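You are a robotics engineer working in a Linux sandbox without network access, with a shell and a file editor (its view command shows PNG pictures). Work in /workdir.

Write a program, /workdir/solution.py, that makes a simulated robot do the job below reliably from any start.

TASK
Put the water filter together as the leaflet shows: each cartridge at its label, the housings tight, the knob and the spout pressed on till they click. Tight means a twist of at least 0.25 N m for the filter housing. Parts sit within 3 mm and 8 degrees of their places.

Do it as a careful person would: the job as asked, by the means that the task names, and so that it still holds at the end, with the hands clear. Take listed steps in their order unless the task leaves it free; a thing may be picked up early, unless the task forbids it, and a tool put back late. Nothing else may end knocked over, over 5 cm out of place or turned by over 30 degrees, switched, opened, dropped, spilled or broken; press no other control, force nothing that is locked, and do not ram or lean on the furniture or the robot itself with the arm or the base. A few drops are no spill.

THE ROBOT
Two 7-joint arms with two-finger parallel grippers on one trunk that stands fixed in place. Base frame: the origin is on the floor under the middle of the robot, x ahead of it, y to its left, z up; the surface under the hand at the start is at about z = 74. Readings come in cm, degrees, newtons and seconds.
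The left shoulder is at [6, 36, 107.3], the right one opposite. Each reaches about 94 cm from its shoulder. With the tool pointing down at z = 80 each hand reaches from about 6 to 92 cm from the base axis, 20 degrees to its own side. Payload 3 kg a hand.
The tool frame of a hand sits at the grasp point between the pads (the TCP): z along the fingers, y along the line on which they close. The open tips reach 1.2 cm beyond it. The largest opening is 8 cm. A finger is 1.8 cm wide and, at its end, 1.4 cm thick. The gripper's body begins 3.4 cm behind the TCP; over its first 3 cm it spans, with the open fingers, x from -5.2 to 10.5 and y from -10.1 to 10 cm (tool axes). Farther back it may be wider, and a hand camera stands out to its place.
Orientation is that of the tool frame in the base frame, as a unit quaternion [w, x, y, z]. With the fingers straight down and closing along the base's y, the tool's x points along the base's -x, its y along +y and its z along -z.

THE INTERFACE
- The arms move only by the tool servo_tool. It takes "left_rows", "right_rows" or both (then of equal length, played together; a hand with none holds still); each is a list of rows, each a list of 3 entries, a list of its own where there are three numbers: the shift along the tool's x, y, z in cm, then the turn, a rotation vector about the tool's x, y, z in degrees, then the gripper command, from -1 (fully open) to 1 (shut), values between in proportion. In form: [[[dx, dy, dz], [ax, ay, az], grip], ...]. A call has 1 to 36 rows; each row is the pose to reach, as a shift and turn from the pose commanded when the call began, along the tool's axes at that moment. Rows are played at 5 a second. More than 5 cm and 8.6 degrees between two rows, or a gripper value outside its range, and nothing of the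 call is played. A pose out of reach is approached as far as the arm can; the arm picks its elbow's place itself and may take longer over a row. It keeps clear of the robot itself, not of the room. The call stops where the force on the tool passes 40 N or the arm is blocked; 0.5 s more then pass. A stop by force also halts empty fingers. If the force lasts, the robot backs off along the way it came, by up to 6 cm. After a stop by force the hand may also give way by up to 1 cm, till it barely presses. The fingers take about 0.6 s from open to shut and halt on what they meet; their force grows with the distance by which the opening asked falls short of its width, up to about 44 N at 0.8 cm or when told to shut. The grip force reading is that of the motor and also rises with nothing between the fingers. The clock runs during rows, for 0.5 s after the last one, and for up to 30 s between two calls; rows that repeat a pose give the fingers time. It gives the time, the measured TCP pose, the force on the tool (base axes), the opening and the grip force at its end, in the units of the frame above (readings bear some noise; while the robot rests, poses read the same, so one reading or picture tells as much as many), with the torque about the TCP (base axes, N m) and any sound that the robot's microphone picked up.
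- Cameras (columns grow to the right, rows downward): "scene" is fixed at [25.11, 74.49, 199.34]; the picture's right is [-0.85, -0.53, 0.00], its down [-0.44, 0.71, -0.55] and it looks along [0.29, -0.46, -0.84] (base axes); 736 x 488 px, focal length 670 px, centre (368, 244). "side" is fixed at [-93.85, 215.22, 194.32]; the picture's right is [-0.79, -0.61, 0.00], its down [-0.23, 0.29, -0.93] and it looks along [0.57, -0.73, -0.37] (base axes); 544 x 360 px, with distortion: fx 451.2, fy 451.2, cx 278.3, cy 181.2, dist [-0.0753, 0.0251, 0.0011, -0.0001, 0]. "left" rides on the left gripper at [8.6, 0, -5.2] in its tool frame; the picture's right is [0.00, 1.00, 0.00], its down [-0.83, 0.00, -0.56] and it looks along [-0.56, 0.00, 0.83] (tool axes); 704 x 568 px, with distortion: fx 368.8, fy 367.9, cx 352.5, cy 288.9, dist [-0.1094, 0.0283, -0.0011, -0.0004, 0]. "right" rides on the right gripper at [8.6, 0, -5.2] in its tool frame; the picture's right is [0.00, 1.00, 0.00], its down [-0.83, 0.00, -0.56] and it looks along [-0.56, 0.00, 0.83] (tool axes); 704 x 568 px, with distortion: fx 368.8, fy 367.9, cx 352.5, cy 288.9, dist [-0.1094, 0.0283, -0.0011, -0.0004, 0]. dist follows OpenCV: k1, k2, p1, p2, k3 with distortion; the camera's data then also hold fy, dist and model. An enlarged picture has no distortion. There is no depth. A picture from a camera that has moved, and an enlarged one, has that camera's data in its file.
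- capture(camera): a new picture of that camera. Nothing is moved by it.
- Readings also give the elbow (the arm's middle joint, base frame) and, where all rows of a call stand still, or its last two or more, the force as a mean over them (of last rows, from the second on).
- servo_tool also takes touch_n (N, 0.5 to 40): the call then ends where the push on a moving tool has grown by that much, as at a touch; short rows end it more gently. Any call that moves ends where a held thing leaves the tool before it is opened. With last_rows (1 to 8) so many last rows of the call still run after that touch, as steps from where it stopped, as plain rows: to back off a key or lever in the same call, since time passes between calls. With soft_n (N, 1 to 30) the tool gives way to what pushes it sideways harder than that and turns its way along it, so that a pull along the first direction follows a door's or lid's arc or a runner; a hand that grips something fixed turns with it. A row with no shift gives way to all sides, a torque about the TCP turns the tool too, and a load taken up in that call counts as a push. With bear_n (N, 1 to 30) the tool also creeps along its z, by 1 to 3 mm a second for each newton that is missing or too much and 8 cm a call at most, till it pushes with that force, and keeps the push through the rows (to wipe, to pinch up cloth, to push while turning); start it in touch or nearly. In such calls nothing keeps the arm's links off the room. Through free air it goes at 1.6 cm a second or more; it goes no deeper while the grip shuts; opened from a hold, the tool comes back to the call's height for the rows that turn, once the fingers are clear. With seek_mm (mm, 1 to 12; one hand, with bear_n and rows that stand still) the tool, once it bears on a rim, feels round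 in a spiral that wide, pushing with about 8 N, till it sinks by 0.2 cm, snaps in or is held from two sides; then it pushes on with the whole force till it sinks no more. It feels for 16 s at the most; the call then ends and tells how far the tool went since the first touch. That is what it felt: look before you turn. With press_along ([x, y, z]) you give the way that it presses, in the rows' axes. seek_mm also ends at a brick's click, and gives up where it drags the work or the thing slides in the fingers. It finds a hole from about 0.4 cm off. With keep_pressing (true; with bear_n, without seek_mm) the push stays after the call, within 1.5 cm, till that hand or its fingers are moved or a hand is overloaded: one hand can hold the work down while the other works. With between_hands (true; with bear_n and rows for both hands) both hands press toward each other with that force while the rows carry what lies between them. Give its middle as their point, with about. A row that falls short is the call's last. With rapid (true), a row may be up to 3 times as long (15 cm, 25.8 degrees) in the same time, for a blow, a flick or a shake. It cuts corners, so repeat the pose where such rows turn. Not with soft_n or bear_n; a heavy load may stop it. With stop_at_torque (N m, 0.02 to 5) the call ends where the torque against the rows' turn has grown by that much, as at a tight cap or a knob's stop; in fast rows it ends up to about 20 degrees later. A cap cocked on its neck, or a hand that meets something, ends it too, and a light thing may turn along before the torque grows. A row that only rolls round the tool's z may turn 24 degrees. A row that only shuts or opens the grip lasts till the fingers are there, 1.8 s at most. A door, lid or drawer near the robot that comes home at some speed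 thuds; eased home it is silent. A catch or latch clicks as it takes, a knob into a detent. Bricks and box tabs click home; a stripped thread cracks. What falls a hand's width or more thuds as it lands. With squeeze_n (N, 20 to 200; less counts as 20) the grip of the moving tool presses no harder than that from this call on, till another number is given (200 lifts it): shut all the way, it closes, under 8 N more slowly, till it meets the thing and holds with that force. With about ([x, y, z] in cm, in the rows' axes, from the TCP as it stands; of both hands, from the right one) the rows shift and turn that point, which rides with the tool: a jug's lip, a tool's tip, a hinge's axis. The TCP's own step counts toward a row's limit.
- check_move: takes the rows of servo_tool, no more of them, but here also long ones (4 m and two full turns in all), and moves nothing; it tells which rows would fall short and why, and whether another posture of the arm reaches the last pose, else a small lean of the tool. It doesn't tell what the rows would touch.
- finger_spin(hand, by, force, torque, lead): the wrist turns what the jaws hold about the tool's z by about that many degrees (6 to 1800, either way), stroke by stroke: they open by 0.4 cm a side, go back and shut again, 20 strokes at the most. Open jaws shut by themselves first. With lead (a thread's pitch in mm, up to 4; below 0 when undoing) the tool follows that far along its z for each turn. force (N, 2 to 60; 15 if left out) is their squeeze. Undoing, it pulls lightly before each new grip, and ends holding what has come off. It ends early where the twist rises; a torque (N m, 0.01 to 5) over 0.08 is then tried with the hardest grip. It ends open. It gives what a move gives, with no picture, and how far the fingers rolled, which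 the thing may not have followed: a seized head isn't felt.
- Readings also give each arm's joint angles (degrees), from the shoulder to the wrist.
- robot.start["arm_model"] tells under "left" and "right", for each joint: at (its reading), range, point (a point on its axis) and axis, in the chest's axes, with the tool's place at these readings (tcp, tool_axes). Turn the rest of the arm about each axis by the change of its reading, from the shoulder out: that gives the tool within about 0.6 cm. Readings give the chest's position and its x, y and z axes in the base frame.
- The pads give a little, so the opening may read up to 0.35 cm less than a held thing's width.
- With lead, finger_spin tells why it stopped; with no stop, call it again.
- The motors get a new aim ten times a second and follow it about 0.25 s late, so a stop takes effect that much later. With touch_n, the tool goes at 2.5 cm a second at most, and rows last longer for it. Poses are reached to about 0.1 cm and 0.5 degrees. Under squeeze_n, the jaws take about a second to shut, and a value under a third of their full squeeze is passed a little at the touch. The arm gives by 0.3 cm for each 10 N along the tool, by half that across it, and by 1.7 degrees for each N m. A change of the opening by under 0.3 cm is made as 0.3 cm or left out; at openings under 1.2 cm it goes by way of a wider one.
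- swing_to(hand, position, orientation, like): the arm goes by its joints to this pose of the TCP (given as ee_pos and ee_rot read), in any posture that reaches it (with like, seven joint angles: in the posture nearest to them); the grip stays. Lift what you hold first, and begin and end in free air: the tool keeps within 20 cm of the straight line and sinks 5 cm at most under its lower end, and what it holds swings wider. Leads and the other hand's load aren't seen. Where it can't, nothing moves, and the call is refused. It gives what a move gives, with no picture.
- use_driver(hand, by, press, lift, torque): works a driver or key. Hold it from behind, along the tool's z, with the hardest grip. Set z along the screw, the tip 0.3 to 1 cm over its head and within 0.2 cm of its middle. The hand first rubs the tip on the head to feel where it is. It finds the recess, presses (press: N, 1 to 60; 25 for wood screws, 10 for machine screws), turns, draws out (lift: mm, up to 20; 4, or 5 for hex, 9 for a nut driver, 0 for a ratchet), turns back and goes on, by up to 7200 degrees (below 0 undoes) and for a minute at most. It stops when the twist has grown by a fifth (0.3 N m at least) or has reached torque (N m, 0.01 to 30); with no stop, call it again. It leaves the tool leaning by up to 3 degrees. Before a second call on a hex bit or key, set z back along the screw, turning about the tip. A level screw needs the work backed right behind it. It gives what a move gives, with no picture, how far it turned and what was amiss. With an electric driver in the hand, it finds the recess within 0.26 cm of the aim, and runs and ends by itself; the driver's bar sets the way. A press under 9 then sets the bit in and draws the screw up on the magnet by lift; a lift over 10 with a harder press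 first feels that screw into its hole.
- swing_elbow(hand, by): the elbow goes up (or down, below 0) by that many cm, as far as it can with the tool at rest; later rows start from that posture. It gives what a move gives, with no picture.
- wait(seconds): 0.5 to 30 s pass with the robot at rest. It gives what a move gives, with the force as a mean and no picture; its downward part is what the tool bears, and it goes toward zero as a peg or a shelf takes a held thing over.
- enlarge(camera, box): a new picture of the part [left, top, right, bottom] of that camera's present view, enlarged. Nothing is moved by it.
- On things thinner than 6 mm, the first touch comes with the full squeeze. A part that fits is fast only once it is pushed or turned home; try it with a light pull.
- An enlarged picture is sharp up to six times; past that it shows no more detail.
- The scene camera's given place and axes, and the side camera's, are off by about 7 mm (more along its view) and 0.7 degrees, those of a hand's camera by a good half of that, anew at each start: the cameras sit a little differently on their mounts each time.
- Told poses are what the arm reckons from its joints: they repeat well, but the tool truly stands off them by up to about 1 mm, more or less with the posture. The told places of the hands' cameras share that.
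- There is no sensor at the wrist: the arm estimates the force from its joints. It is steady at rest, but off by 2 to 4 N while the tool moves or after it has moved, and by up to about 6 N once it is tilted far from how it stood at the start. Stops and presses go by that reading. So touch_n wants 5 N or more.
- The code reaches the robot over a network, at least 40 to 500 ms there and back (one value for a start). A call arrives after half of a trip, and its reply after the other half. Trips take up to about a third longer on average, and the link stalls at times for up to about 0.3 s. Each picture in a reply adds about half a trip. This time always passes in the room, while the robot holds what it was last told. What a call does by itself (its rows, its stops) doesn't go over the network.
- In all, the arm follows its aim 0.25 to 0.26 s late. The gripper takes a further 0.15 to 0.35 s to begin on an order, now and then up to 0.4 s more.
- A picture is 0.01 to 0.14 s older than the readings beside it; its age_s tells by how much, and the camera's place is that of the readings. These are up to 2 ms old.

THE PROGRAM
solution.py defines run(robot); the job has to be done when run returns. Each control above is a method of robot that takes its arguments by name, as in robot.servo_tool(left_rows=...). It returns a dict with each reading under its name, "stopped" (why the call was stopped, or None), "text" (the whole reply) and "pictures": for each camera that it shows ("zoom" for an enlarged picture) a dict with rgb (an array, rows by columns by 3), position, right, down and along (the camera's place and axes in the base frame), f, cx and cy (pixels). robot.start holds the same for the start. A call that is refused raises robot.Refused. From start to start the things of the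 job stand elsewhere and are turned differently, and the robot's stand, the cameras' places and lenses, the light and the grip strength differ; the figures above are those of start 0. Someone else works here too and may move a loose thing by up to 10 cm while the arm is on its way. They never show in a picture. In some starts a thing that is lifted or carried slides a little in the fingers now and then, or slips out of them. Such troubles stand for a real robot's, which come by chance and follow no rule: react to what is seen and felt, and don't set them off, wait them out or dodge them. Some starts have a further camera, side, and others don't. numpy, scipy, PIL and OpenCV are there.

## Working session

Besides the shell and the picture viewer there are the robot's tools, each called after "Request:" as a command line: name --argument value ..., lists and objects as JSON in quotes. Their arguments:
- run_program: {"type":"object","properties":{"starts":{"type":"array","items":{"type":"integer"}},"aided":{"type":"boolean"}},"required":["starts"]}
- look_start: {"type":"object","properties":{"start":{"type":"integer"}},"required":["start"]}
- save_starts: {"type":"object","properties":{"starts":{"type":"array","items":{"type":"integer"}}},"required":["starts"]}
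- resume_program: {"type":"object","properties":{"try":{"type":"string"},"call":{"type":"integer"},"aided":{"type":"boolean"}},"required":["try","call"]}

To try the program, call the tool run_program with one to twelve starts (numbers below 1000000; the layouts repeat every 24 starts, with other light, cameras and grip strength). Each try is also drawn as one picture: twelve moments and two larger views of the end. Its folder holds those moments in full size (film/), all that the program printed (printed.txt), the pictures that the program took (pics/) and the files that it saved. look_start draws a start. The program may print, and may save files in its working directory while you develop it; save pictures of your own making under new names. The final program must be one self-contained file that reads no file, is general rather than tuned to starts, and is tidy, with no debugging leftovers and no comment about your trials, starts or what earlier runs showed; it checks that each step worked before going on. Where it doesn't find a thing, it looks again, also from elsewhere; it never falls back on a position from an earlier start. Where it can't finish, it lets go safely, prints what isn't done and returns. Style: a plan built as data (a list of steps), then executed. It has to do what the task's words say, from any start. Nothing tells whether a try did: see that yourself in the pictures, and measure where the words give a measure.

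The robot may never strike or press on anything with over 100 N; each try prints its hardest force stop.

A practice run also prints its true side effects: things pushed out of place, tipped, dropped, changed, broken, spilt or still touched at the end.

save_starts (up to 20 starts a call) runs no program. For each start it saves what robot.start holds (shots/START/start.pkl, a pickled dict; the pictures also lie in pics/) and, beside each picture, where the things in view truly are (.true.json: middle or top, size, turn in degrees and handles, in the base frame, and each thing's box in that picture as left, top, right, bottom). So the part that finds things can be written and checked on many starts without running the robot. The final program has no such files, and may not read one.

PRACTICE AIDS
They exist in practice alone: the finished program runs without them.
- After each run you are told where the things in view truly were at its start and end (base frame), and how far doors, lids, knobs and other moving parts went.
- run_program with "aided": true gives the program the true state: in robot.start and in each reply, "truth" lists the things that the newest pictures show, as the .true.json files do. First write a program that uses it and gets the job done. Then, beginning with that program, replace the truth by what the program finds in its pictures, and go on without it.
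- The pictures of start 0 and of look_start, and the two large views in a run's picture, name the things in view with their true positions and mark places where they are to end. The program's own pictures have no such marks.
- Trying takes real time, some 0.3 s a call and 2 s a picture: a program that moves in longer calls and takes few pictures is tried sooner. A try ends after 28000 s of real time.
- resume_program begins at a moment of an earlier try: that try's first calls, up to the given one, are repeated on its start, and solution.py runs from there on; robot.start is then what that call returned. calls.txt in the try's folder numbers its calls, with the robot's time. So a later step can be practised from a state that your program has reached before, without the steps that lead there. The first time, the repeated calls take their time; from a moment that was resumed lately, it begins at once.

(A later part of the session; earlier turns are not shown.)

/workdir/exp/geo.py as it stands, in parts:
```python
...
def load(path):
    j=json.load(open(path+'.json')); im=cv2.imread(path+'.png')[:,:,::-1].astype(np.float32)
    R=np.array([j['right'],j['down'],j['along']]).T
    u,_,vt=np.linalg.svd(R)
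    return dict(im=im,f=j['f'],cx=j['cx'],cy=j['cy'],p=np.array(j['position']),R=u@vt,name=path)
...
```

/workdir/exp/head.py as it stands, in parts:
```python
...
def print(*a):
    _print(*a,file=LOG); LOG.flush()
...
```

```bash
cd /workdir; for s in 8 7; do grep -E "^#" runs/011_start$s/log.txt ; done
```

```text
#--- 0.2
# grip z76.50 w 5.68 gf 38.0 Fz 0.9 ([0.0, 0.0, -0.2], 0) 
# lift z76.66 w 5.4 gf 37.7 Fz 0.0 ([0.0, 0.0, -0.3], 0) 
# lift z76.74 w 5.4 gf 38.0 Fz -3.2 ([-0.0, 0.0, -0.1], 0) 
# lift z76.99 w 5.38 gf 37.0 Fz -3.6 ([-0.1, 0.0, -0.4], 1) 
# lift z77.15 w 5.38 gf 37.2 Fz -3.5 ([-0.0, 0.0, -0.4], 1) 
# lift z77.47 w 5.4 gf 38.0 Fz -3.6 ([0.1, 0.0, -0.3], 3) 
# up z80.36 w 0.0 gf 0.1 Fz 0.2 ([-0.0, -0.2, -4.0], 7) STOP
#--- 0.6
# grip z77.08 w 5.66 gf 37.7 Fz 3.7 ([0.1, 0.0, -0.5], 10) 
# lift z77.23 w 5.56 gf 38.2 Fz 0.4 ([-0.2, 0.0, -0.7], 3) 
# lift z77.37 w 4.49 gf 36.4 Fz 1.1 ([-0.2, 0.0, -0.8], 0) 
# lift z77.43 w 4.49 gf 35.8 Fz -3.0 ([-0.2, -0.1, -0.7], 0) 
# lift z77.65 w 4.49 gf 35.8 Fz -2.5 ([-0.1, 0.1, -0.8], 1) 
# lift z77.97 w 4.49 gf 34.9 Fz -2.7 ([-0.2, -0.0, -0.8], 2) 
# up z80.39 w 4.49 gf 35.5 Fz -1.9 ([-0.1, -0.0, -0.9], 12) 
# table z77.95 w 0.0 gf 26.0 Fz 1.8 ([-0.0, -0.4, -1.5], 9) STOP
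# open z77.67 w 0.09 gf 0.0 Fz 1.3 ([-0.0, -1.9, -0.2], 12) STOP
# at z77.62 w 0.16 gf 6.0 Fz 1.1 ([0.3, -2.1, -0.0], 5) STOP
# close 5.6 z78.54 w 3.25 gf 0.0 Fz 2.9 ([0.2, -0.7, 0.1], 2) 
# close 5.2 z78.54 w 3.28 gf 0.1 Fz 2.7 ([0.2, -0.7, 0.1], 1) 
# close 4.6 z78.54 w 3.28 gf 0.2 Fz 2.5 ([0.2, -0.7, 0.1], 1) 
# close 4.0 z78.54 w 3.25 gf 0.0 Fz 2.8 ([0.2, -0.7, 0.1], 1) 
# close 3.4 z78.54 w 3.25 gf 0.0 Fz 2.7 ([0.2, -0.7, 0.1], 1) 
# close 2.8 z78.54 w 2.76 gf 0.0 Fz 2.8 ([0.2, -0.9, 0.1], 1) 
# close 2.2 z78.54 w 2.25 gf 0.1 Fz 2.6 ([0.2, -1.2, 0.1], 1) 
# lift z80.45 w 2.25 gf 0.1 Fz 2.5 ([0.2, -1.2, 0.0], 1) 
# open z78.67 w 3.28 gf 0.0 Fz 2.4 ([0.2, -0.7, 0.0], 0) 
#--- 0.9
# grip z87.23 w 0.09 gf 38.3 Fz 0.6 ([0.2, -2.3, -0.0], 0) 
# lift z87.35 w 0.09 gf 38.4 Fz 0.2 ([0.2, -2.3, 0.1], 0) 
# lift z87.60 w 0.09 gf 38.3 Fz -0.8 ([0.2, -2.3, 0.0], 0) 
# lift z87.76 w 0.09 gf 38.0 Fz -0.6 ([0.2, -2.3, 0.0], 0) 
# lift z87.97 w 0.09 gf 38.1 Fz 0.0 ([0.2, -2.3, 0.0], 0) 
# lift z88.29 w 0.09 gf 38.5 Fz 0.6 ([0.2, -2.2, 0.0], 0) 
# up z90.33 w 0.09 gf 37.1 Fz 0.2 ([0.2, -2.3, -0.0], 0) 
# table z77.62 w 0.09 gf 37.8 Fz 1.8 ([-0.2, 0.4, -1.3], 17) STOP
# open z79.90 w 2.73 gf 38.0 Fz 6.8 ([-0.3, -0.5, -1.2], 64) STOP
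# at z79.72 w 3.24 gf 0.1 Fz 0.2 ([-0.2, -0.5, -1.0], 65) 
# close 5.6 z79.74 w 3.28 gf 0.1 Fz 0.3 ([-0.1, -0.5, -1.0], 65) 
# close 5.2 z79.70 w 3.29 gf 0.1 Fz 3.4 ([-0.1, -0.5, -1.0], 65) 
# close 4.6 z79.71 w 3.31 gf 0.1 Fz 0.7 ([-0.1, -0.5, -1.0], 64) 
# close 4.0 z79.73 w 3.31 gf 0.0 Fz 0.5 ([-0.1, -0.5, -1.0], 64) 
# close 3.4 z79.73 w 3.31 gf 0.1 Fz -0.1 ([-0.1, -0.5, -1.0], 64) 
# close 2.8 z79.74 w 2.73 gf 0.4 Fz -0.1 ([-0.2, -0.6, -1.0], 62) 
# close 2.2 z79.72 w 2.25 gf 0.6 Fz 0.2 ([-0.2, -0.5, -1.1], 64) 
# lift z81.66 w 2.24 gf 1.0 Fz -0.2 ([-0.1, -0.7, -1.4], 72) 
# open z79.82 w 3.28 gf 0.0 Fz 0.5 ([-0.0, -0.5, -1.1], 62) 
#--- 0.2
# grip z76.51 w 5.81 gf 0.2 Fz 1.5 ([-0.0, 0.0, -0.2], 0) 
# lift z78.28 w 5.81 gf 0.0 Fz -0.5 ([0.1, 0.0, -0.7], 1) 
# wait z78.29 w 5.81 gf 0.1 Fz -0.5 ([0.1, 0.0, -0.7], 1) 
# wait z78.29 w 5.81 gf 0.0 Fz -0.2 ([0.1, 0.0, -0.7], 1) 
# up z80.30 w 5.81 gf 0.0 Fz -0.3 ([0.0, 0.0, -0.7], 1) 
# table z75.35 w 5.81 gf 0.1 Fz 1.2 ([0.0, 0.0, -0.6], 1) 
# open z75.37 w 7.49 gf 0.0 Fz 1.2 ([0.0, 0.0, -1.2], 0) 
# at z75.27 w 7.49 gf 0.1 Fz 0.1 ([0.0, -0.0, -1.1], 0) 
# close 5.6 z75.27 w 5.61 gf 0.8 Fz 0.2 ([0.0, -0.0, -1.1], 0) 
# close 5.2 z75.27 w 5.25 gf 1.5 Fz 0.2 ([0.0, -0.0, -1.1], 0) 
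# close 4.6 z75.29 w 4.59 gf 2.2 Fz 0.5 ([0.0, -0.0, -1.1], 0) 
# close 4.0 z75.30 w 3.89 gf 2.3 Fz 1.1 ([0.0, -0.0, -1.1], 0) 
# close 3.4 z75.31 w 3.43 gf 2.5 Fz 0.2 ([0.0, -0.0, -1.1], 0) 
# close 2.8 z75.32 w 2.67 gf 10.5 Fz 0.9 ([0.0, 0.0, -1.1], 0) 
# close 2.2 z75.32 w 2.54 gf 26.3 Fz 3.2 ([0.0, 0.0, -1.1], 0) 
# lift z77.25 w 2.54 gf 26.3 Fz -0.9 ([0.0, 0.0, -1.2], 0) 
# open z75.37 w 7.52 gf 0.0 Fz 1.9 ([-0.0, 0.0, -1.2], 0) 
#--- 0.2
# grip z76.56 w 5.78 gf 2.5 Fz 0.5 ([0.0, 0.0, -0.3], 0) 
# lift z78.29 w 5.78 gf 1.1 Fz 0.2 ([-0.1, 0.0, -0.7], 0) 
# wait z78.29 w 5.74 gf 0.0 Fz 0.2 ([0.0, 0.0, -2.0], 0) 
# wait z78.29 w 5.74 gf 0.0 Fz 0.3 ([0.0, 0.0, -2.0], 0) 
# up z80.30 w 5.74 gf 0.1 Fz -0.5 ([0.0, -0.0, -4.0], 0) 
#--- 0.2
# grip z76.46 w 5.68 gf 40.4 Fz 0.6 ([0.0, 0.0, -0.1], 0) STOP
# lift z78.32 w 5.74 gf 0.1 Fz 1.1 ([0.1, -0.0, -2.0], 0) 
# wait z78.31 w 5.74 gf 0.1 Fz 1.0 ([0.1, -0.0, -2.0], 0) 
# wait z78.31 w 5.74 gf 0.0 Fz 1.0 ([0.1, -0.0, -2.0], 0) 
# up z80.37 w 5.74 gf 0.1 Fz 0.9 ([0.1, -0.0, -4.1], 0) 
```

```bash
cd /workdir && ls -la && cat exp/head.py && cat exp/geo.py && ls runs
```

```text
total 48
drwxr-xr-x  8 agent agent 4096 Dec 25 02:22 .
drwxr-xr-x 22 root  root  4096 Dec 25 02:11 ..
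drwxr-xr-x  2 agent agent 4096 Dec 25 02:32 exp
-rw-r--r--  1 agent agent  464 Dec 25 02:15 m.py
drwxr-xr-x  2 agent agent 4096 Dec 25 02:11 pics
drwxr-xr-x 18 agent agent 4096 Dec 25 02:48 runs
drwxr-xr-x 14 agent agent 4096 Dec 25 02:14 shots
-rw-r--r--  1 agent agent 5337 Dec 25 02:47 solution.py
drwxr-xr-x  3 agent agent 4096 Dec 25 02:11 start0
drwxr-xr-x  2 agent agent 4096 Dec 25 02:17 v
import numpy as np, time, pickle
from scipy.spatial.transform import Rotation as Rot
def quat_R(q): return Rot.from_quat([q[1],q[2],q[3],q[0]]).as_matrix()
def R_quat(R):
    q=Rot.from_matrix(R).as_quat(); return [float(q[3]),float(q[0]),float(q[1]),float(q[2])]
def rz(a): return Rot.from_euler('z',a,degrees=True).as_matrix()
def ry(a): return Rot.from_euler('y',a,degrees=True).as_matrix()
def rx(a): return Rot.from_euler('x',a,degrees=True).as_matrix()
DOWN=np.diag([-1.,1,-1])
CAMP=np.array([8.6,0,-5.2]); CAMA=np.array([-0.5616,0,0.8274])
class B:
    def __init__(s,robot):
        s.r=robot; s.last=robot.start; s.cmd={}; s.g={'left':-1,'right':-1}
        for h in ('left','right'): s.sync(h)
    def sync(s,h): s.cmd[h]=(np.array(s.last[h+'_ee_pos']),quat_R(s.last[h+'_ee_rot']))
    def pose(s,h): return np.array(s.last[h+'_ee_pos']),quat_R(s.last[h+'_ee_rot'])
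    def show(s,h,tag=''):
        r=s.last; p,R=s.pose(h)
        print(tag,'t=%.1f'%r['clock'],p,'F',r[h+'_force'],'M',r[h+'_moment'],'w',r[h+'_gripper_width'],'gf',r[h+'_gripper_force'],'stop',r['stopped'],[l for l in r['text'].split('\n') if not l.startswith(('left_','right_','clock','chest')) and 'joints allow' not in l and 'stops so far' not in l and l!=r['stopped']])
    def move(s,h,p,R=None,g=None,step=4.,astep=8.,hold=0,tag='',**kw):
        p0,R0=s.cmd[h]; p=np.array(p,float); R=R0 if R is None else R
        if g is not None: s.g[h]=g
        d=R0.T@(p-p0); a=Rot.from_matrix(R0.T@R).as_rotvec(degrees=True)
        n=int(max(1,np.ceil(np.linalg.norm(d)/step),np.ceil(np.linalg.norm(a)/astep)))
        n=min(n,36-hold)
        rows=[[(d*k/n).tolist(),(a*k/n).tolist(),float(s.g[h])] for k in list(range(1,n+1))+[n]*hold]
        t=time.time()
        s.last=s.r.servo_tool(**{h+'_rows':rows},**kw)
        s.cmd[h]=(p,R)
        if s.last['stopped'] or kw.get('bear_n') or 'out of reach' in s.last['text']: s.sync(h)
        s.show(h,tag+' real %.1f'%(time.time()-t))
        return s.last
    def look(s,h,target,dist,R):
        p=np.array(target)-R@(CAMP+dist*CAMA)
        return s.move(h,p,R,hold=1)
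def grip_of(w): return float(np.clip(1-w/4.,-1,1))
def truth(r,name): return [t for t in r['truth'] if t['name']==name]
LOG=open('log.txt','w')
_print=print
def print(*a):
    _print(*a,file=LOG); LOG.flush()
def zoom(b,h,target,half,name=None):
    p,R=b.pose(h); c=p+R@CAMP
    v=np.array(target)-c
    d=v@(R@CAMA); u=v@R[:,1]/d*368.8+352.5; w=v@(R@np.array([-0.8274,0,-0.5616]))/d*368+288.9
    s=half/d*368.8
    box=[int(max(0,u-s)),int(max(0,w-s*.807)),int(min(704,u+s)),int(min(568,w+s*.807))]
    r=b.r.enlarge(camera=h,box=box)
    print('zoom',name,box)
    return r['pictures']['zoom']

SHOTS=[]
def shot(b,h,box=(0,0,704,568),tag=''):
    r=b.r.enlarge(camera=h,box=list(box)); pic=r['pictures']['zoom']
    SHOTS.append(dict(pic=pic,hand=h,pose=b.pose(h),tag=tag,width=b.last[h+'_gripper_width'],truth=r.get('truth'),q=b.last[h+'_joint angles']))
    return pic
def dump(): pickle.dump(SHOTS,open('shots.pkl','wb'))
Z=np.array([0,0,1.])
def ring(b,c):
    L=[t for t in b.last['truth'] if t['name']=='housing seal']
    return min(L,key=lambda t:np.hypot(*(np.array(t['centre'])-c)[:2])) if L else None
def st(b,h,tag,c=None):
    p=b.pose(h)[0]; t=ring(b,p if c is None else c)
    print('#',tag,'z%.2f'%p[2],'w',b.last[h+'_gripper_width'],'gf',b.last[h+'_gripper_force'],'Fz',b.last[h+'_force'][2],t and (np.round(np.array(t['centre'])-p,1).tolist(),t['tilt']),'STOP' if b.last['stopped'] else '')
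    return t
def rows(b,h,L,**kw):
    p0,R0=b.cmd[h]
    b.last=b.r.servo_tool(**{h+'_rows':[[(R0.T@(np.array(p)-p0)).tolist(),[0,0,0],float(g)] for p,g in L]},**kw)
    b.cmd[h]=(np.array(L[-1][0]),R0); b.g[h]=L[-1][1]
    if b.last['stopped']: b.sync(h)
import numpy as np, json, cv2
from scipy.spatial.transform import Rotation as Rot
from scipy.optimize import least_squares
from scipy.ndimage import map_coordinates, gaussian_filter1d
def load(path):
    j=json.load(open(path+'.json')); im=cv2.imread(path+'.png')[:,:,::-1].astype(np.float32)
    R=np.array([j['right'],j['down'],j['along']]).T
    u,_,vt=np.linalg.svd(R)
    return dict(im=im,f=j['f'],cx=j['cx'],cy=j['cy'],p=np.array(j['position']),R=u@vt,name=path)
def cam(v,d):
    return v['p']+v['R']@d[:3], v['R']@Rot.from_rotvec(np.radians(d[3:6])).as_matrix()
OFF=0.5
def proj(v,d,X):
    p,R=cam(v,d); Y=(X-p)@R
    return Y[:,:2]/Y[:,2:]*v['f']+[v['cx']-OFF,v['cy']-OFF]
def edges(v,uv,n,rng):
    s=np.arange(-rng-2,rng+2.01,.5)
    P=uv[:,None]+n[:,None]*s[None,:,None]
    t=np.c_[-n[:,1],n[:,0]]
    prof=0
    for k in (-1,0,1):
        Q=P+k*t[:,None]
        prof=prof+np.stack([map_coordinates(v['im'][:,:,c],[Q[...,1],Q[...,0]],order=1,mode='nearest') for c in range(3)],-1)/3
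    g=np.linalg.norm(gaussian_filter1d(prof,1.5,axis=1,order=1),axis=2)
    gg=g[:,4:-4]*np.exp(-.5*(s[4:-4]/rng)**2); i=gg.argmax(1)+4; r=np.arange(len(i))
    a,b,c=g[r,i-1],g[r,i],g[r,i+1]
    o=s[i]+.5*np.clip(.5*(a-c)/np.minimum(a-2*b+c,-1e-6),-1,1)
    H,W=v['im'].shape[:2]
    ok=(b>=a)&(b>=c)&(b>0.8)&(uv[:,0]>4)&(uv[:,0]<W-4)&(uv[:,1]>4)&(uv[:,1]<H-4)
    return o,ok
def fit(views,names,x0,model,prior,ranges=(20,12,8,5,3,2,2),draw=None):
    x=np.array(x0,float)
    for rng in ranges:
        G=dict(zip(names,x)); obs=[]
        for k,v in enumerate(views):
            X,T,vis,d=model(G,k,v); uv=proj(v,d,X); t=proj(v,d,X+1e-3*T)-uv
            n=np.c_[-t[:,1],t[:,0]]/np.linalg.norm(t,axis=1)[:,None]
            sc=max(1,v['f']/1200)
            o,ok=edges(v,uv,n,int(rng*sc)); obs.append((uv+n*o[:,None],n/sc,ok&vis))
        def res(x):
            G=dict(zip(names,x)); out=[]
            for k,v in enumerate(views):
                X,T,vis,d=model(G,k,v); q,n,ok=obs[k]
                out.append(((proj(v,d,X)-q)*n).sum(1)[ok])
            return np.concatenate(out+[(x-x0)/prior])
        r=res(x); J=np.stack([(res(x+1e-4*e)-r)/1e-4 for e in np.eye(len(x))],1); dx=0*x; sg=max(.4,rng/5)
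        for it in range(8):
            w=1/(1+((r+J@dx)/sg)**2)/sg**2/6; w[-len(x):]=1
            dx=-np.linalg.solve(J.T@(J*w[:,None]),J.T@(w*r))
        x=x+dx
    print('n',len(r),'med',np.median(abs(r)),'p90',np.percentile(abs(r),90))
    G=dict(zip(names,x))
    if draw:
        ims=[]
        for k,v in enumerate(views):
            X,T,vis,d=model(G,k,v); im=v['im'].astype(np.uint8).copy()
            for q,a in zip(proj(v,d,X),vis):
                if a and abs(q).max()<5000: cv2.circle(im,(int(q[0]*16),int(q[1]*16)),16,(255,0,255),-1,cv2.LINE_AA,4)
            ims.append(im)
        while len(ims)%draw[1]: ims.append(ims[0]*0)
        cv2.imwrite(draw[0],np.vstack([np.hstack([cv2.resize(i,(704,568)) for i in ims[j:j+draw[1]]]) for j in range(0,len(ims),draw[1])])[:,:,::-1])
    return G
def circle(c,r,eye,mode,n=40):
    a=np.arange(n)*2*np.pi/n; N=np.c_[np.cos(a),np.sin(a),0*a]
    X=np.array(c)+r*N; T=np.c_[-N[:,1],N[:,0],0*a]; e=eye-X; fac=(N*e).sum(1)/np.linalg.norm(e,axis=1)
    return X,T,{'all':fac>-9,'front':fac>.05,'back':fac<-.05}[mode]
def sides(c,r,z0,z1,eye,n=8):
    e=eye[:2]-np.array(c[:2]); L=np.linalg.norm(e); a0=np.arctan2(e[1],e[0]); da=np.arccos(min(1,r/L))
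    X=np.array([[c[0]+r*np.cos(a0+s*da),c[1]+r*np.sin(a0+s*da),z] for s in (-1,1) for z in np.linspace(z0,z1,n)])
    return X,np.tile([0,0,1.],(2*n,1)),np.full(2*n,L>2*r+3)
def line(a,b,n):
    a=np.array(a,float);b=np.array(b,float); t=(np.arange(n)+.5)/n
    return a+(b-a)*t[:,None],np.tile(b-a,(n,1)),np.ones(n,bool)
def cat(L): return [np.concatenate([l[i] for l in L]) for i in range(3)]
def from_shot(s):
    j=s['pic']; R=np.array([j['right'],j['down'],j['along']]).T; u,_,vt=np.linalg.svd(R)
    return dict(im=j['rgb'].astype(np.float32),f=j['f'],cx=j['cx'],cy=j['cy'],p=np.array(j['position']),R=u@vt,hand=s['hand'],shot=s)
002_start0
003_start3
004_start3
005_start3
006_start3
006_start6
006_start8
007_start6
008_start10
008_start7
009_start7
009_start8
010_start7
010_start8
011_start7
011_start8
```

View /workdir/start0/pics/000_scene.png

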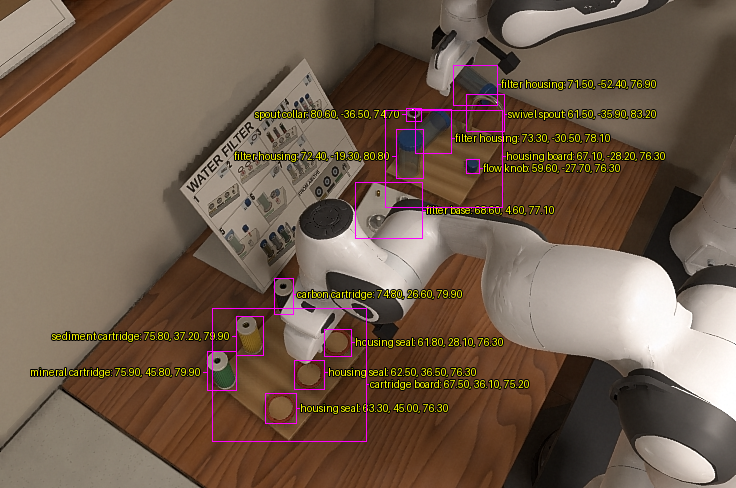

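```bash
cd /workdir && ls shots/0 shots/0/pics pics start0/pics && python3 - <<'E'
import json,glob
for s in range(12):
    seen={}
    for f in glob.glob(f'shots/{s}/**/*.true.json',recursive=True):
        j=json.load(open(f))
        L=j if isinstance(j,list) else j.get('things',j)
        for t in L:
            seen[(t['name'],tuple(t['centre']))]=t
    print('start',s)
    print('  '+'; '.join('%s %s y%s t%s'%(k[0].replace('cartridge','c').replace('filter ','').replace('housing ','h'),list(k[1]),t.get('yaw'),t.get('tilt')) for k,t in sorted(seen.items()) if 'seal' not in k[0]))
E
```

```text
pics:

shots/0:
pics
start.pkl

shots/0/pics:
000_left.json
000_left.png
000_left.true.json
000_right.json
000_right.png
000_right.true.json
000_scene.json
000_scene.png
000_scene.true.json
000_side.json
000_side.png
000_side.true.json

start0/pics:
000_left.json
000_left.png
000_right.json
000_right.png
000_scene.json
000_scene.png
000_side.json
000_side.png
start 0
  carbon c [74.8, 26.6, 79.9] y-159.0 t0; c board [67.5, 36.1, 75.2] y-95.0 t0; base [68.6, 4.6, 77.1] y-84.0 t0; housing [71.5, -52.4, 76.9] y101.0 t89; housing [72.4, -19.3, 80.8] y-89.0 t0; housing [73.3, -30.5, 78.1] y82.0 t89; flow knob [59.6, -27.7, 76.3] y2.0 t0; hboard [67.1, -28.2, 76.3] y-89.0 t0; mineral c [75.9, 45.8, 79.9] y-137.0 t0; sediment c [75.8, 37.2, 79.9] y-57.0 t0; spout collar [80.6, -36.5, 74.7] y-17.0 t0; swivel spout [61.5, -35.9, 83.2] y-89.0 t1
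start 1
  carbon c [86.2, 18.5, 79.9] y-153.0 t0; c board [78.1, 30.0, 75.2] y-97.0 t0; base [74.2, -1.0, 77.1] y-86.0 t0; housing [75.0, -25.1, 78.0] y179.0 t89; housing [77.7, -47.6, 77.7] y-158.0 t80; housing [92.2, -35.7, 76.9] y-31.0 t89; flow knob [68.4, -24.1, 76.3] y27.0 t0; hboard [75.5, -33.6, 76.3] y-99.0 t0; mineral c [80.8, 32.8, 79.9] y2.0 t0; sediment c [86.4, 27.8, 79.9] y14.0 t0; spout collar [65.3, -29.2, 75.5] y66.0 t34; swivel spout [68.5, -40.1, 83.2] y-99.0 t1
start 2
  carbon c [83.5, 18.8, 75.9] y90.0 t90; c board [67.4, 20.0, 75.2] y-90.0 t0; base [67.9, -11.0, 77.1] y-81.0 t0; housing [73.6, -44.3, 80.8] y-91.0 t0; housing [73.7, -35.5, 80.8] y-91.0 t0; housing [83.0, -49.5, 77.5] y0.0 t96; flow knob [55.1, -33.4, 75.1] y23.0 t0; hboard [68.1, -44.2, 76.3] y-91.0 t0; mineral c [67.8, 35.7, 78.7] y-54.0 t0; sediment c [80.9, 25.1, 78.7] y147.0 t0; spout collar [74.4, -55.7, 75.9] y-26.0 t0; swivel spout [62.1, -51.6, 83.2] y-91.0 t1
start 3
  carbon c [66.9, 26.0, 79.9] y-1.0 t0; c board [65.0, 31.3, 75.2] y-96.0 t0; base [65.7, 0.0, 77.1] y-90.0 t0; housing [73.9, -23.8, 77.9] y-168.0 t90; housing [74.0, -50.8, 76.9] y14.0 t89; housing [82.0, -38.8, 77.4] y-61.0 t97; flow knob [63.1, -22.9, 76.3] y-117.0 t0; hboard [67.4, -33.0, 76.3] y-90.0 t0; mineral c [69.5, 40.1, 79.9] y70.0 t0; sediment c [80.2, 33.3, 78.7] y113.0 t0; spout collar [54.2, -6.5, 74.7] y49.0 t0; swivel spout [61.6, -40.5, 83.2] y-90.0 t1; water leaflet [90.3, -2.8, 87.3] y-90.0 t0
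start 4
  carbon c [82.6, 21.8, 75.9] y88.0 t90; c board [67.4, 30.0, 75.2] y-90.0 t0; base [66.6, -1.2, 77.1] y-85.0 t0; housing [69.1, -23.9, 78.1] y16.0 t89; housing [73.6, -32.3, 80.8] y-88.0 t0; housing [75.2, -40.2, 78.0] y-4.0 t89; flow knob [55.4, -24.2, 75.1] y-2.0 t0; hboard [68.1, -32.4, 76.3] y-88.0 t0; mineral c [81.6, 30.1, 78.7] y-140.0 t0; sediment c [70.6, 25.5, 79.9] y79.0 t0; spout collar [52.5, -39.3, 74.7] y9.0 t0; swivel spout [62.5, -40.0, 83.2] y-88.0 t1
start 5
  carbon c [75.6, 13.2, 79.9] y69.0 t0; c board [67.3, 22.9, 75.2] y-85.0 t0; base [64.7, -11.1, 77.1] y-88.0 t0; housing [72.9, -34.2, 80.8] y-90.0 t0; housing [80.6, -48.1, 77.5] y66.0 t97; housing [82.2, -38.9, 76.8] y15.0 t89; flow knob [63.5, -28.5, 75.4] y2.0 t90; hboard [67.4, -43.0, 76.3] y-90.0 t0; mineral c [70.3, 41.9, 75.9] y-176.0 t90; sediment c [82.1, 20.1, 78.7] y-163.0 t0; spout collar [54.5, -35.9, 74.7] y39.0 t0; swivel spout [61.6, -50.5, 83.2] y-90.0 t1
start 6
  carbon c [73.9, 22.2, 79.9] y-130.0 t0; c board [66.6, 32.2, 75.2] y-97.0 t0; base [68.0, 0.0, 77.1] y-94.0 t0; housing [68.9, -49.1, 76.9] y178.0 t89; housing [73.4, -24.9, 80.8] y-88.0 t0; housing [73.7, -33.7, 80.8] y-88.0 t0; flow knob [54.5, -24.3, 75.1] y-83.0 t0; hboard [68.2, -33.9, 76.3] y-88.0 t0; mineral c [77.3, 48.7, 75.9] y173.0 t90; sediment c [70.0, 34.1, 79.9] y-176.0 t0; spout collar [56.3, -17.8, 74.7] y-22.0 t0; swivel spout [62.6, -41.6, 83.2] y-88.0 t1; water leaflet [90.8, -1.8, 87.3] y-91.0 t0
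start 7
  carbon c [81.3, 23.5, 78.7] y2.0 t0; c board [66.7, 29.5, 75.2] y-90.0 t0; base [68.6, -0.6, 77.1] y-85.0 t0; housing [71.7, -34.5, 78.1] y-128.0 t89; housing [74.8, -24.0, 78.0] y124.0 t89; housing [80.3, -41.8, 77.6] y76.0 t98; flow knob [60.8, -23.5, 76.3] y-172.0 t0; hboard [67.4, -33.0, 76.3] y-90.0 t0; mineral c [74.3, 49.8, 75.9] y179.0 t90; sediment c [82.8, 34.1, 78.7] y51.0 t0; spout collar [55.1, -24.6, 74.7] y139.0 t0; swivel spout [61.6, -40.5, 83.2] y-90.0 t1
start 8
  carbon c [73.7, 28.1, 79.9] y125.0 t0; c board [67.4, 35.0, 75.2] y-90.0 t0; base [65.1, 4.7, 77.1] y-96.0 t0; housing [72.9, -28.0, 80.8] y-90.0 t0; housing [75.5, -19.3, 78.0] y148.0 t90; housing [81.5, -40.9, 76.9] y69.0 t89; flow knob [64.7, -22.2, 76.3] y-155.0 t0; hboard [67.4, -28.0, 76.3] y-90.0 t0; mineral c [81.3, 40.1, 78.7] y-64.0 t0; sediment c [74.9, 38.4, 79.9] y106.0 t0; spout collar [52.6, -9.9, 74.7] y1.0 t0; swivel spout [61.6, -35.5, 83.2] y-90.0 t1
start 9
  carbon c [86.4, 22.3, 78.7] y-64.0 t0; c board [71.4, 25.1, 75.2] y-94.0 t0; base [72.2, -6.0, 77.1] y-89.0 t0; housing [75.9, -27.9, 78.1] y19.0 t89; housing [82.5, -47.4, 78.0] y3.0 t89; housing [87.2, -37.1, 76.9] y-110.0 t89; flow knob [68.8, -29.3, 76.3] y75.0 t0; hboard [72.4, -38.0, 76.3] y-90.0 t0; mineral c [79.2, 31.8, 79.9] y144.0 t0; sediment c [78.9, 23.6, 79.9] y133.0 t0; spout collar [61.8, -26.0, 75.4] y-82.0 t26; swivel spout [66.6, -45.5, 83.2] y-90.0 t1
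start 10
  carbon c [77.6, 14.3, 78.7] y145.0 t0; c board [65.9, 21.3, 75.2] y-94.0 t0; base [63.4, -11.7, 77.1] y-90.0 t0; housing [72.3, -42.4, 80.8] y-90.0 t0; housing [72.3, -33.6, 80.8] y-90.0 t0; housing [80.7, -45.7, 77.5] y-41.0 t97; flow knob [53.5, -31.5, 75.1] y105.0 t0; mineral c [82.4, 34.3, 75.9] y108.0 t90; sediment c [78.7, 25.3, 78.7] y53.0 t0; spout collar [71.7, -60.7, 74.7] y57.0 t0; swivel spout [61.0, -49.9, 83.2] y-90.0 t1
start 11
  carbon c [75.0, 22.5, 79.9] y47.0 t0; c board [66.7, 31.9, 75.2] y-89.0 t0; base [69.2, -0.8, 77.1] y-85.0 t0; housing [72.1, -49.5, 77.5] y-91.0 t97; housing [73.3, -26.0, 78.1] y-82.0 t89; housing [90.6, -32.6, 76.9] y-153.0 t89; flow knob [57.6, -34.0, 76.3] y20.0 t0; hboard [67.4, -33.0, 76.3] y-90.0 t0; mineral c [69.1, 43.3, 79.9] y-5.0 t0; sediment c [83.7, 29.3, 75.9] y87.0 t90; spout collar [53.6, -17.4, 74.7] y150.0 t0; swivel spout [61.6, -40.5, 83.2] y-90.0 t1; water leaflet [89.5, -3.4, 87.3] y-89.0 t0
```

```bash
cd /workdir && ls v | head -80; cat solution.py | tail -40
```

```text
a.png
b.png
scenes.png
def st(b,h,tag,c=None):
    p=b.pose(h)[0]; t=ring(b,p if c is None else c)
    print('#',tag,'z%.2f'%p[2],'w',b.last[h+'_gripper_width'],'gf',b.last[h+'_gripper_force'],'Fz',b.last[h+'_force'][2],t and (np.round(np.array(t['centre'])-p,1).tolist(),t['tilt']),'STOP' if b.last['stopped'] else '')
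    return t
def rows(b,h,L,**kw):
    p0,R0=b.cmd[h]
    b.last=b.r.servo_tool(**{h+'_rows':[[(R0.T@(np.array(p)-p0)).tolist(),[0,0,0],float(g)] for p,g in L]},**kw)
    b.cmd[h]=(np.array(L[-1][0]),R0); b.g[h]=L[-1][1]
    if b.last['stopped']: b.sync(h)
def run(robot):
    b=B(robot); S=robot.start; h='left'
    seals=sorted([np.array(t['centre']) for t in truth(S,'housing seal')],key=lambda c:c[1])
    first=seals[0][1]>22
    b.move('right',[45,-45,105],DOWN)
    for i in range(3):
        b.move(h,seals[i]+10*Z,DOWN,g=grip_of(6.6)); shot(b,h)
        c=np.array(ring(b,seals[i])['centre'])
        dz=.2 if not first else (.2,.6,.9)[i]; print('#---',dz)
        b.move(h,c+3*Z); b.move(h,c+dz*Z,step=.5,hold=1)
        if first:
            b.move(h,c+dz*Z,g=1); st(b,h,'grip')
            for k in (.2,.4,.6,.8,1.1):
                b.move(h,c+(dz+k)*Z,step=.2); st(b,h,'lift')
        else:
            b.move(h,c+dz*Z,g=grip_of((5.78,5.75,5.72)[i])); st(b,h,'grip')
            b.move(h,c+2*Z,step=1); st(b,h,'lift')
            for k in range(2): b.last=robot.wait(seconds=2); st(b,h,'wait')
        b.move(h,c+4*Z,step=1); t=st(b,h,'up')
        if t['centre'][2]<78: 
            b.move(h,c+10*Z,g=grip_of(6.6)); continue
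        T=np.array([48,c[1],74.2])
        b.move(h,[T[0],T[1],c[2]+4],step=2); b.move(h,T+1.15*Z,step=1); shot(b,h); st(b,h,'table')
        b.move(h,T+1.15*Z,g=grip_of(7.5),hold=3); t=st(b,h,'open')
        T=np.array(t['centre']); b.move(h,T+1.05*Z,step=.5,hold=1); st(b,h,'at')
        for w in (5.6,5.2,4.6,4.0,3.4,2.8,2.2):
            b.move(h,T+1.05*Z,g=grip_of(w)); st(b,h,'close %s'%w)
        b.move(h,T+3*Z,step=.5); st(b,h,'lift'); shot(b,h)
        b.move(h,T+1.15*Z,step=.5); b.move(h,T+1.15*Z,g=grip_of(7.5),hold=3); st(b,h,'open')
        b.move(h,T+12*Z)
    dump()
```

```bash
cd /workdir && ls runs/002_start0 runs/002_start0/pics runs/003_start3/pics runs/004_start3/pics runs/005_start3/pics; cat shots/3/pics/000_scene.true.json | head -c 2500; cat m.py
```

```text
runs/002_start0:
calls.txt
film
film.png
pics
printed.txt
solution.py

runs/002_start0/pics:
000_left.json
000_left.png
000_right.json
000_right.png
000_scene.json
000_scene.png
000_side.json
000_side.png
001_zoom.json
001_zoom.png
002_zoom.json
002_zoom.png
003_zoom.json
003_zoom.png
004_zoom.json
004_zoom.png
005_zoom.json
005_zoom.png
006_zoom.json
006_zoom.png
007_zoom.json
007_zoom.png

runs/003_start3/pics:
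000_left.json
000_left.png
000_right.json
000_right.png
000_scene.json
000_scene.png
000_side.json
000_side.png
005_right.json
005_right.png
006_zoom.json
006_zoom.png
007_zoom.json
007_zoom.png
008_zoom.json
008_zoom.png
009_zoom.json
009_zoom.png
010_zoom.json
010_zoom.png

runs/004_start3/pics:
000_left.json
000_left.png
000_right.json
000_right.png
000_scene.json
000_scene.png
000_side.json
000_side.png
005_zoom.json
005_zoom.png

runs/005_start3/pics:
000_left.json
000_left.png
000_right.json
000_right.png
000_scene.json
000_scene.png
000_side.json
000_side.png
005_zoom.json
005_zoom.png
007_zoom.json
007_zoom.png
010_zoom.json
010_zoom.png
012_zoom.json
012_zoom.png
016_zoom.json
016_zoom.png
017_zoom.json
017_zoom.png
018_zoom.json
018_zoom.png
019_zoom.json
019_zoom.png
023_zoom.json
023_zoom.png
024_zoom.json
024_zoom.png
029_zoom.json
029_zoom.png
030_zoom.json
030_zoom.png
034_zoom.json
034_zoom.png
037_zoom.json
037_zoom.png
038_zoom.json
038_zoom.png
041_zoom.json
041_zoom.png
{"time_s": 0.0, "things": [{"name": "filter base", "centre": [65.7, 0.0, 77.1], "size": [32.0, 13.0, 6.3], "yaw": -90.0, "tilt": 0, "foot_top_z": [74.0, 80.3], "box": [284, 207, 359, 329]}, {"name": "housing seal", "centre": [61.0, 40.3, 76.3], "size": [5.8, 5.8, 0.4], "yaw": -96.0, "tilt": 0, "foot_top_z": [76.1, 76.5], "box": [349, 413, 384, 445]}, {"name": "sediment cartridge", "centre": [80.2, 33.3, 78.7], "size": [3.8, 3.8, 9.5], "yaw": 113.0, "tilt": 0, "foot_top_z": [74.0, 83.5], "box": [231, 372, 261, 424]}, {"name": "housing seal", "centre": [60.0, 31.8, 76.3], "size": [5.8, 5.8, 0.4], "yaw": -96.0, "tilt": 0, "foot_top_z": [76.1, 76.5], "box": [349, 371, 382, 400]}, {"name": "carbon cartridge", "centre": [66.9, 26.0, 79.9], "size": [3.8, 3.8, 9.5], "yaw": -1.0, "tilt": 0, "foot_top_z":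 [75.2, 84.7], "box": [310, 325, 334, 375]}, {"name": "housing seal", "centre": [59.1, 23.4, 76.3], "size": [5.8, 5.8, 0.4], "yaw": -96.0, "tilt": 0, "foot_top_z": [76.1, 76.5], "box": [349, 334, 380, 360]}, {"name": "mineral cartridge", "centre": [69.5, 40.1, 79.9], "size": [3.8, 3.8, 9.5], "yaw": 70.0, "tilt": 0, "foot_top_z": [75.2, 84.7], "box": [298, 395, 326, 448]}, {"name": "spout collar", "centre": [54.2, -6.5, 74.7], "size": [3.6, 3.6, 1.4], "yaw": 49.0, "tilt": 0, "foot_top_z": [74.0, 75.4], "box": [361, 234, 378, 249]}, {"name": "filter housing", "centre": [73.9, -23.8, 77.9], "size": [5.8, 5.8, 11.3], "yaw": -168.0, "tilt": 90, "foot_top_z": [74.5, 81.4], "box": [258, 166, 293, 214]}, {"name": "filter housing", "centre": [82.0, -38.8, 77.4], "size": [5.8, 5.8, 11.3], "yaw": -61.0, "tilt": 97, "foot_top_z": [73.4, 81.5], "box": [215, 141, 265, 172]}, {"name": "filter housing", "centre": [74.0, -50.8, 76.9], "size": [5.8, 5.8, 11.3], "yaw": 14.0, "tilt": 89, "foot_top_z": [73.9, 79.8], "box": [248, 114, 296, 144]}, {"name": "flow knob", "centre": [63.1, -22.9, 76.3], "size": [2.8, 2.8, 2.2], "yaw": -117.0, "tilt": 0, "foot_top_z": [75.2, 77.4], "box": [316, 186, 328, 200]}, {"name": "swivel spout", "centre": [61.6, -40.5, 83.2], "size": [1.2, 8.4, 16.2], "yaw": -90.0, "tilt": 1, "foot_top_z": [75.1, 91.4], "box": [303, 97, 337, 144]}, {"name": "housing board", "centre": [67.4, -33.0, 76.3], "size": [24.0, 20.0, 4.7], "yaw": -90.0, "tilt": 0, "foot_top_z": [74.0, 78.7], "box": [260, 141, 348, 211]}, {"name": "cartridge board", "centre": [65.0, 31.3, 75.2], "size": [24.0, 20.0, 2.4], "yaw": -96.0, "tilt": 0, "foot_top_z": [74.0, 76.4], "box": [274, 336, 398,import sys
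from PIL import Image
def montage(files,out,cols,w):
    ims=[Image.open(f).convert('RGB') for f in files]
    h=max(int(i.height*w/i.width) for i in ims)
    M=Image.new('RGB',(cols*w,((len(ims)+cols-1)//cols)*h))
    for k,i in enumerate(ims):
        M.paste(i.resize((w,int(i.height*w/i.width)),Image.LANCZOS),((k%cols)*w,(k//cols)*h))
    M.save(out)
if __name__=='__main__':
    montage(sys.argv[4:],sys.argv[1],int(sys.argv[2]),int(sys.argv[3]))
```

```bash
cd /workdir && python3 m.py v/a.png 3 640 runs/003_start3/pics/00{5_right,6_zoom,7_zoom,8_zoom,9_zoom}.png runs/003_start3/pics/010_zoom.png
```

```text
(no output)
```

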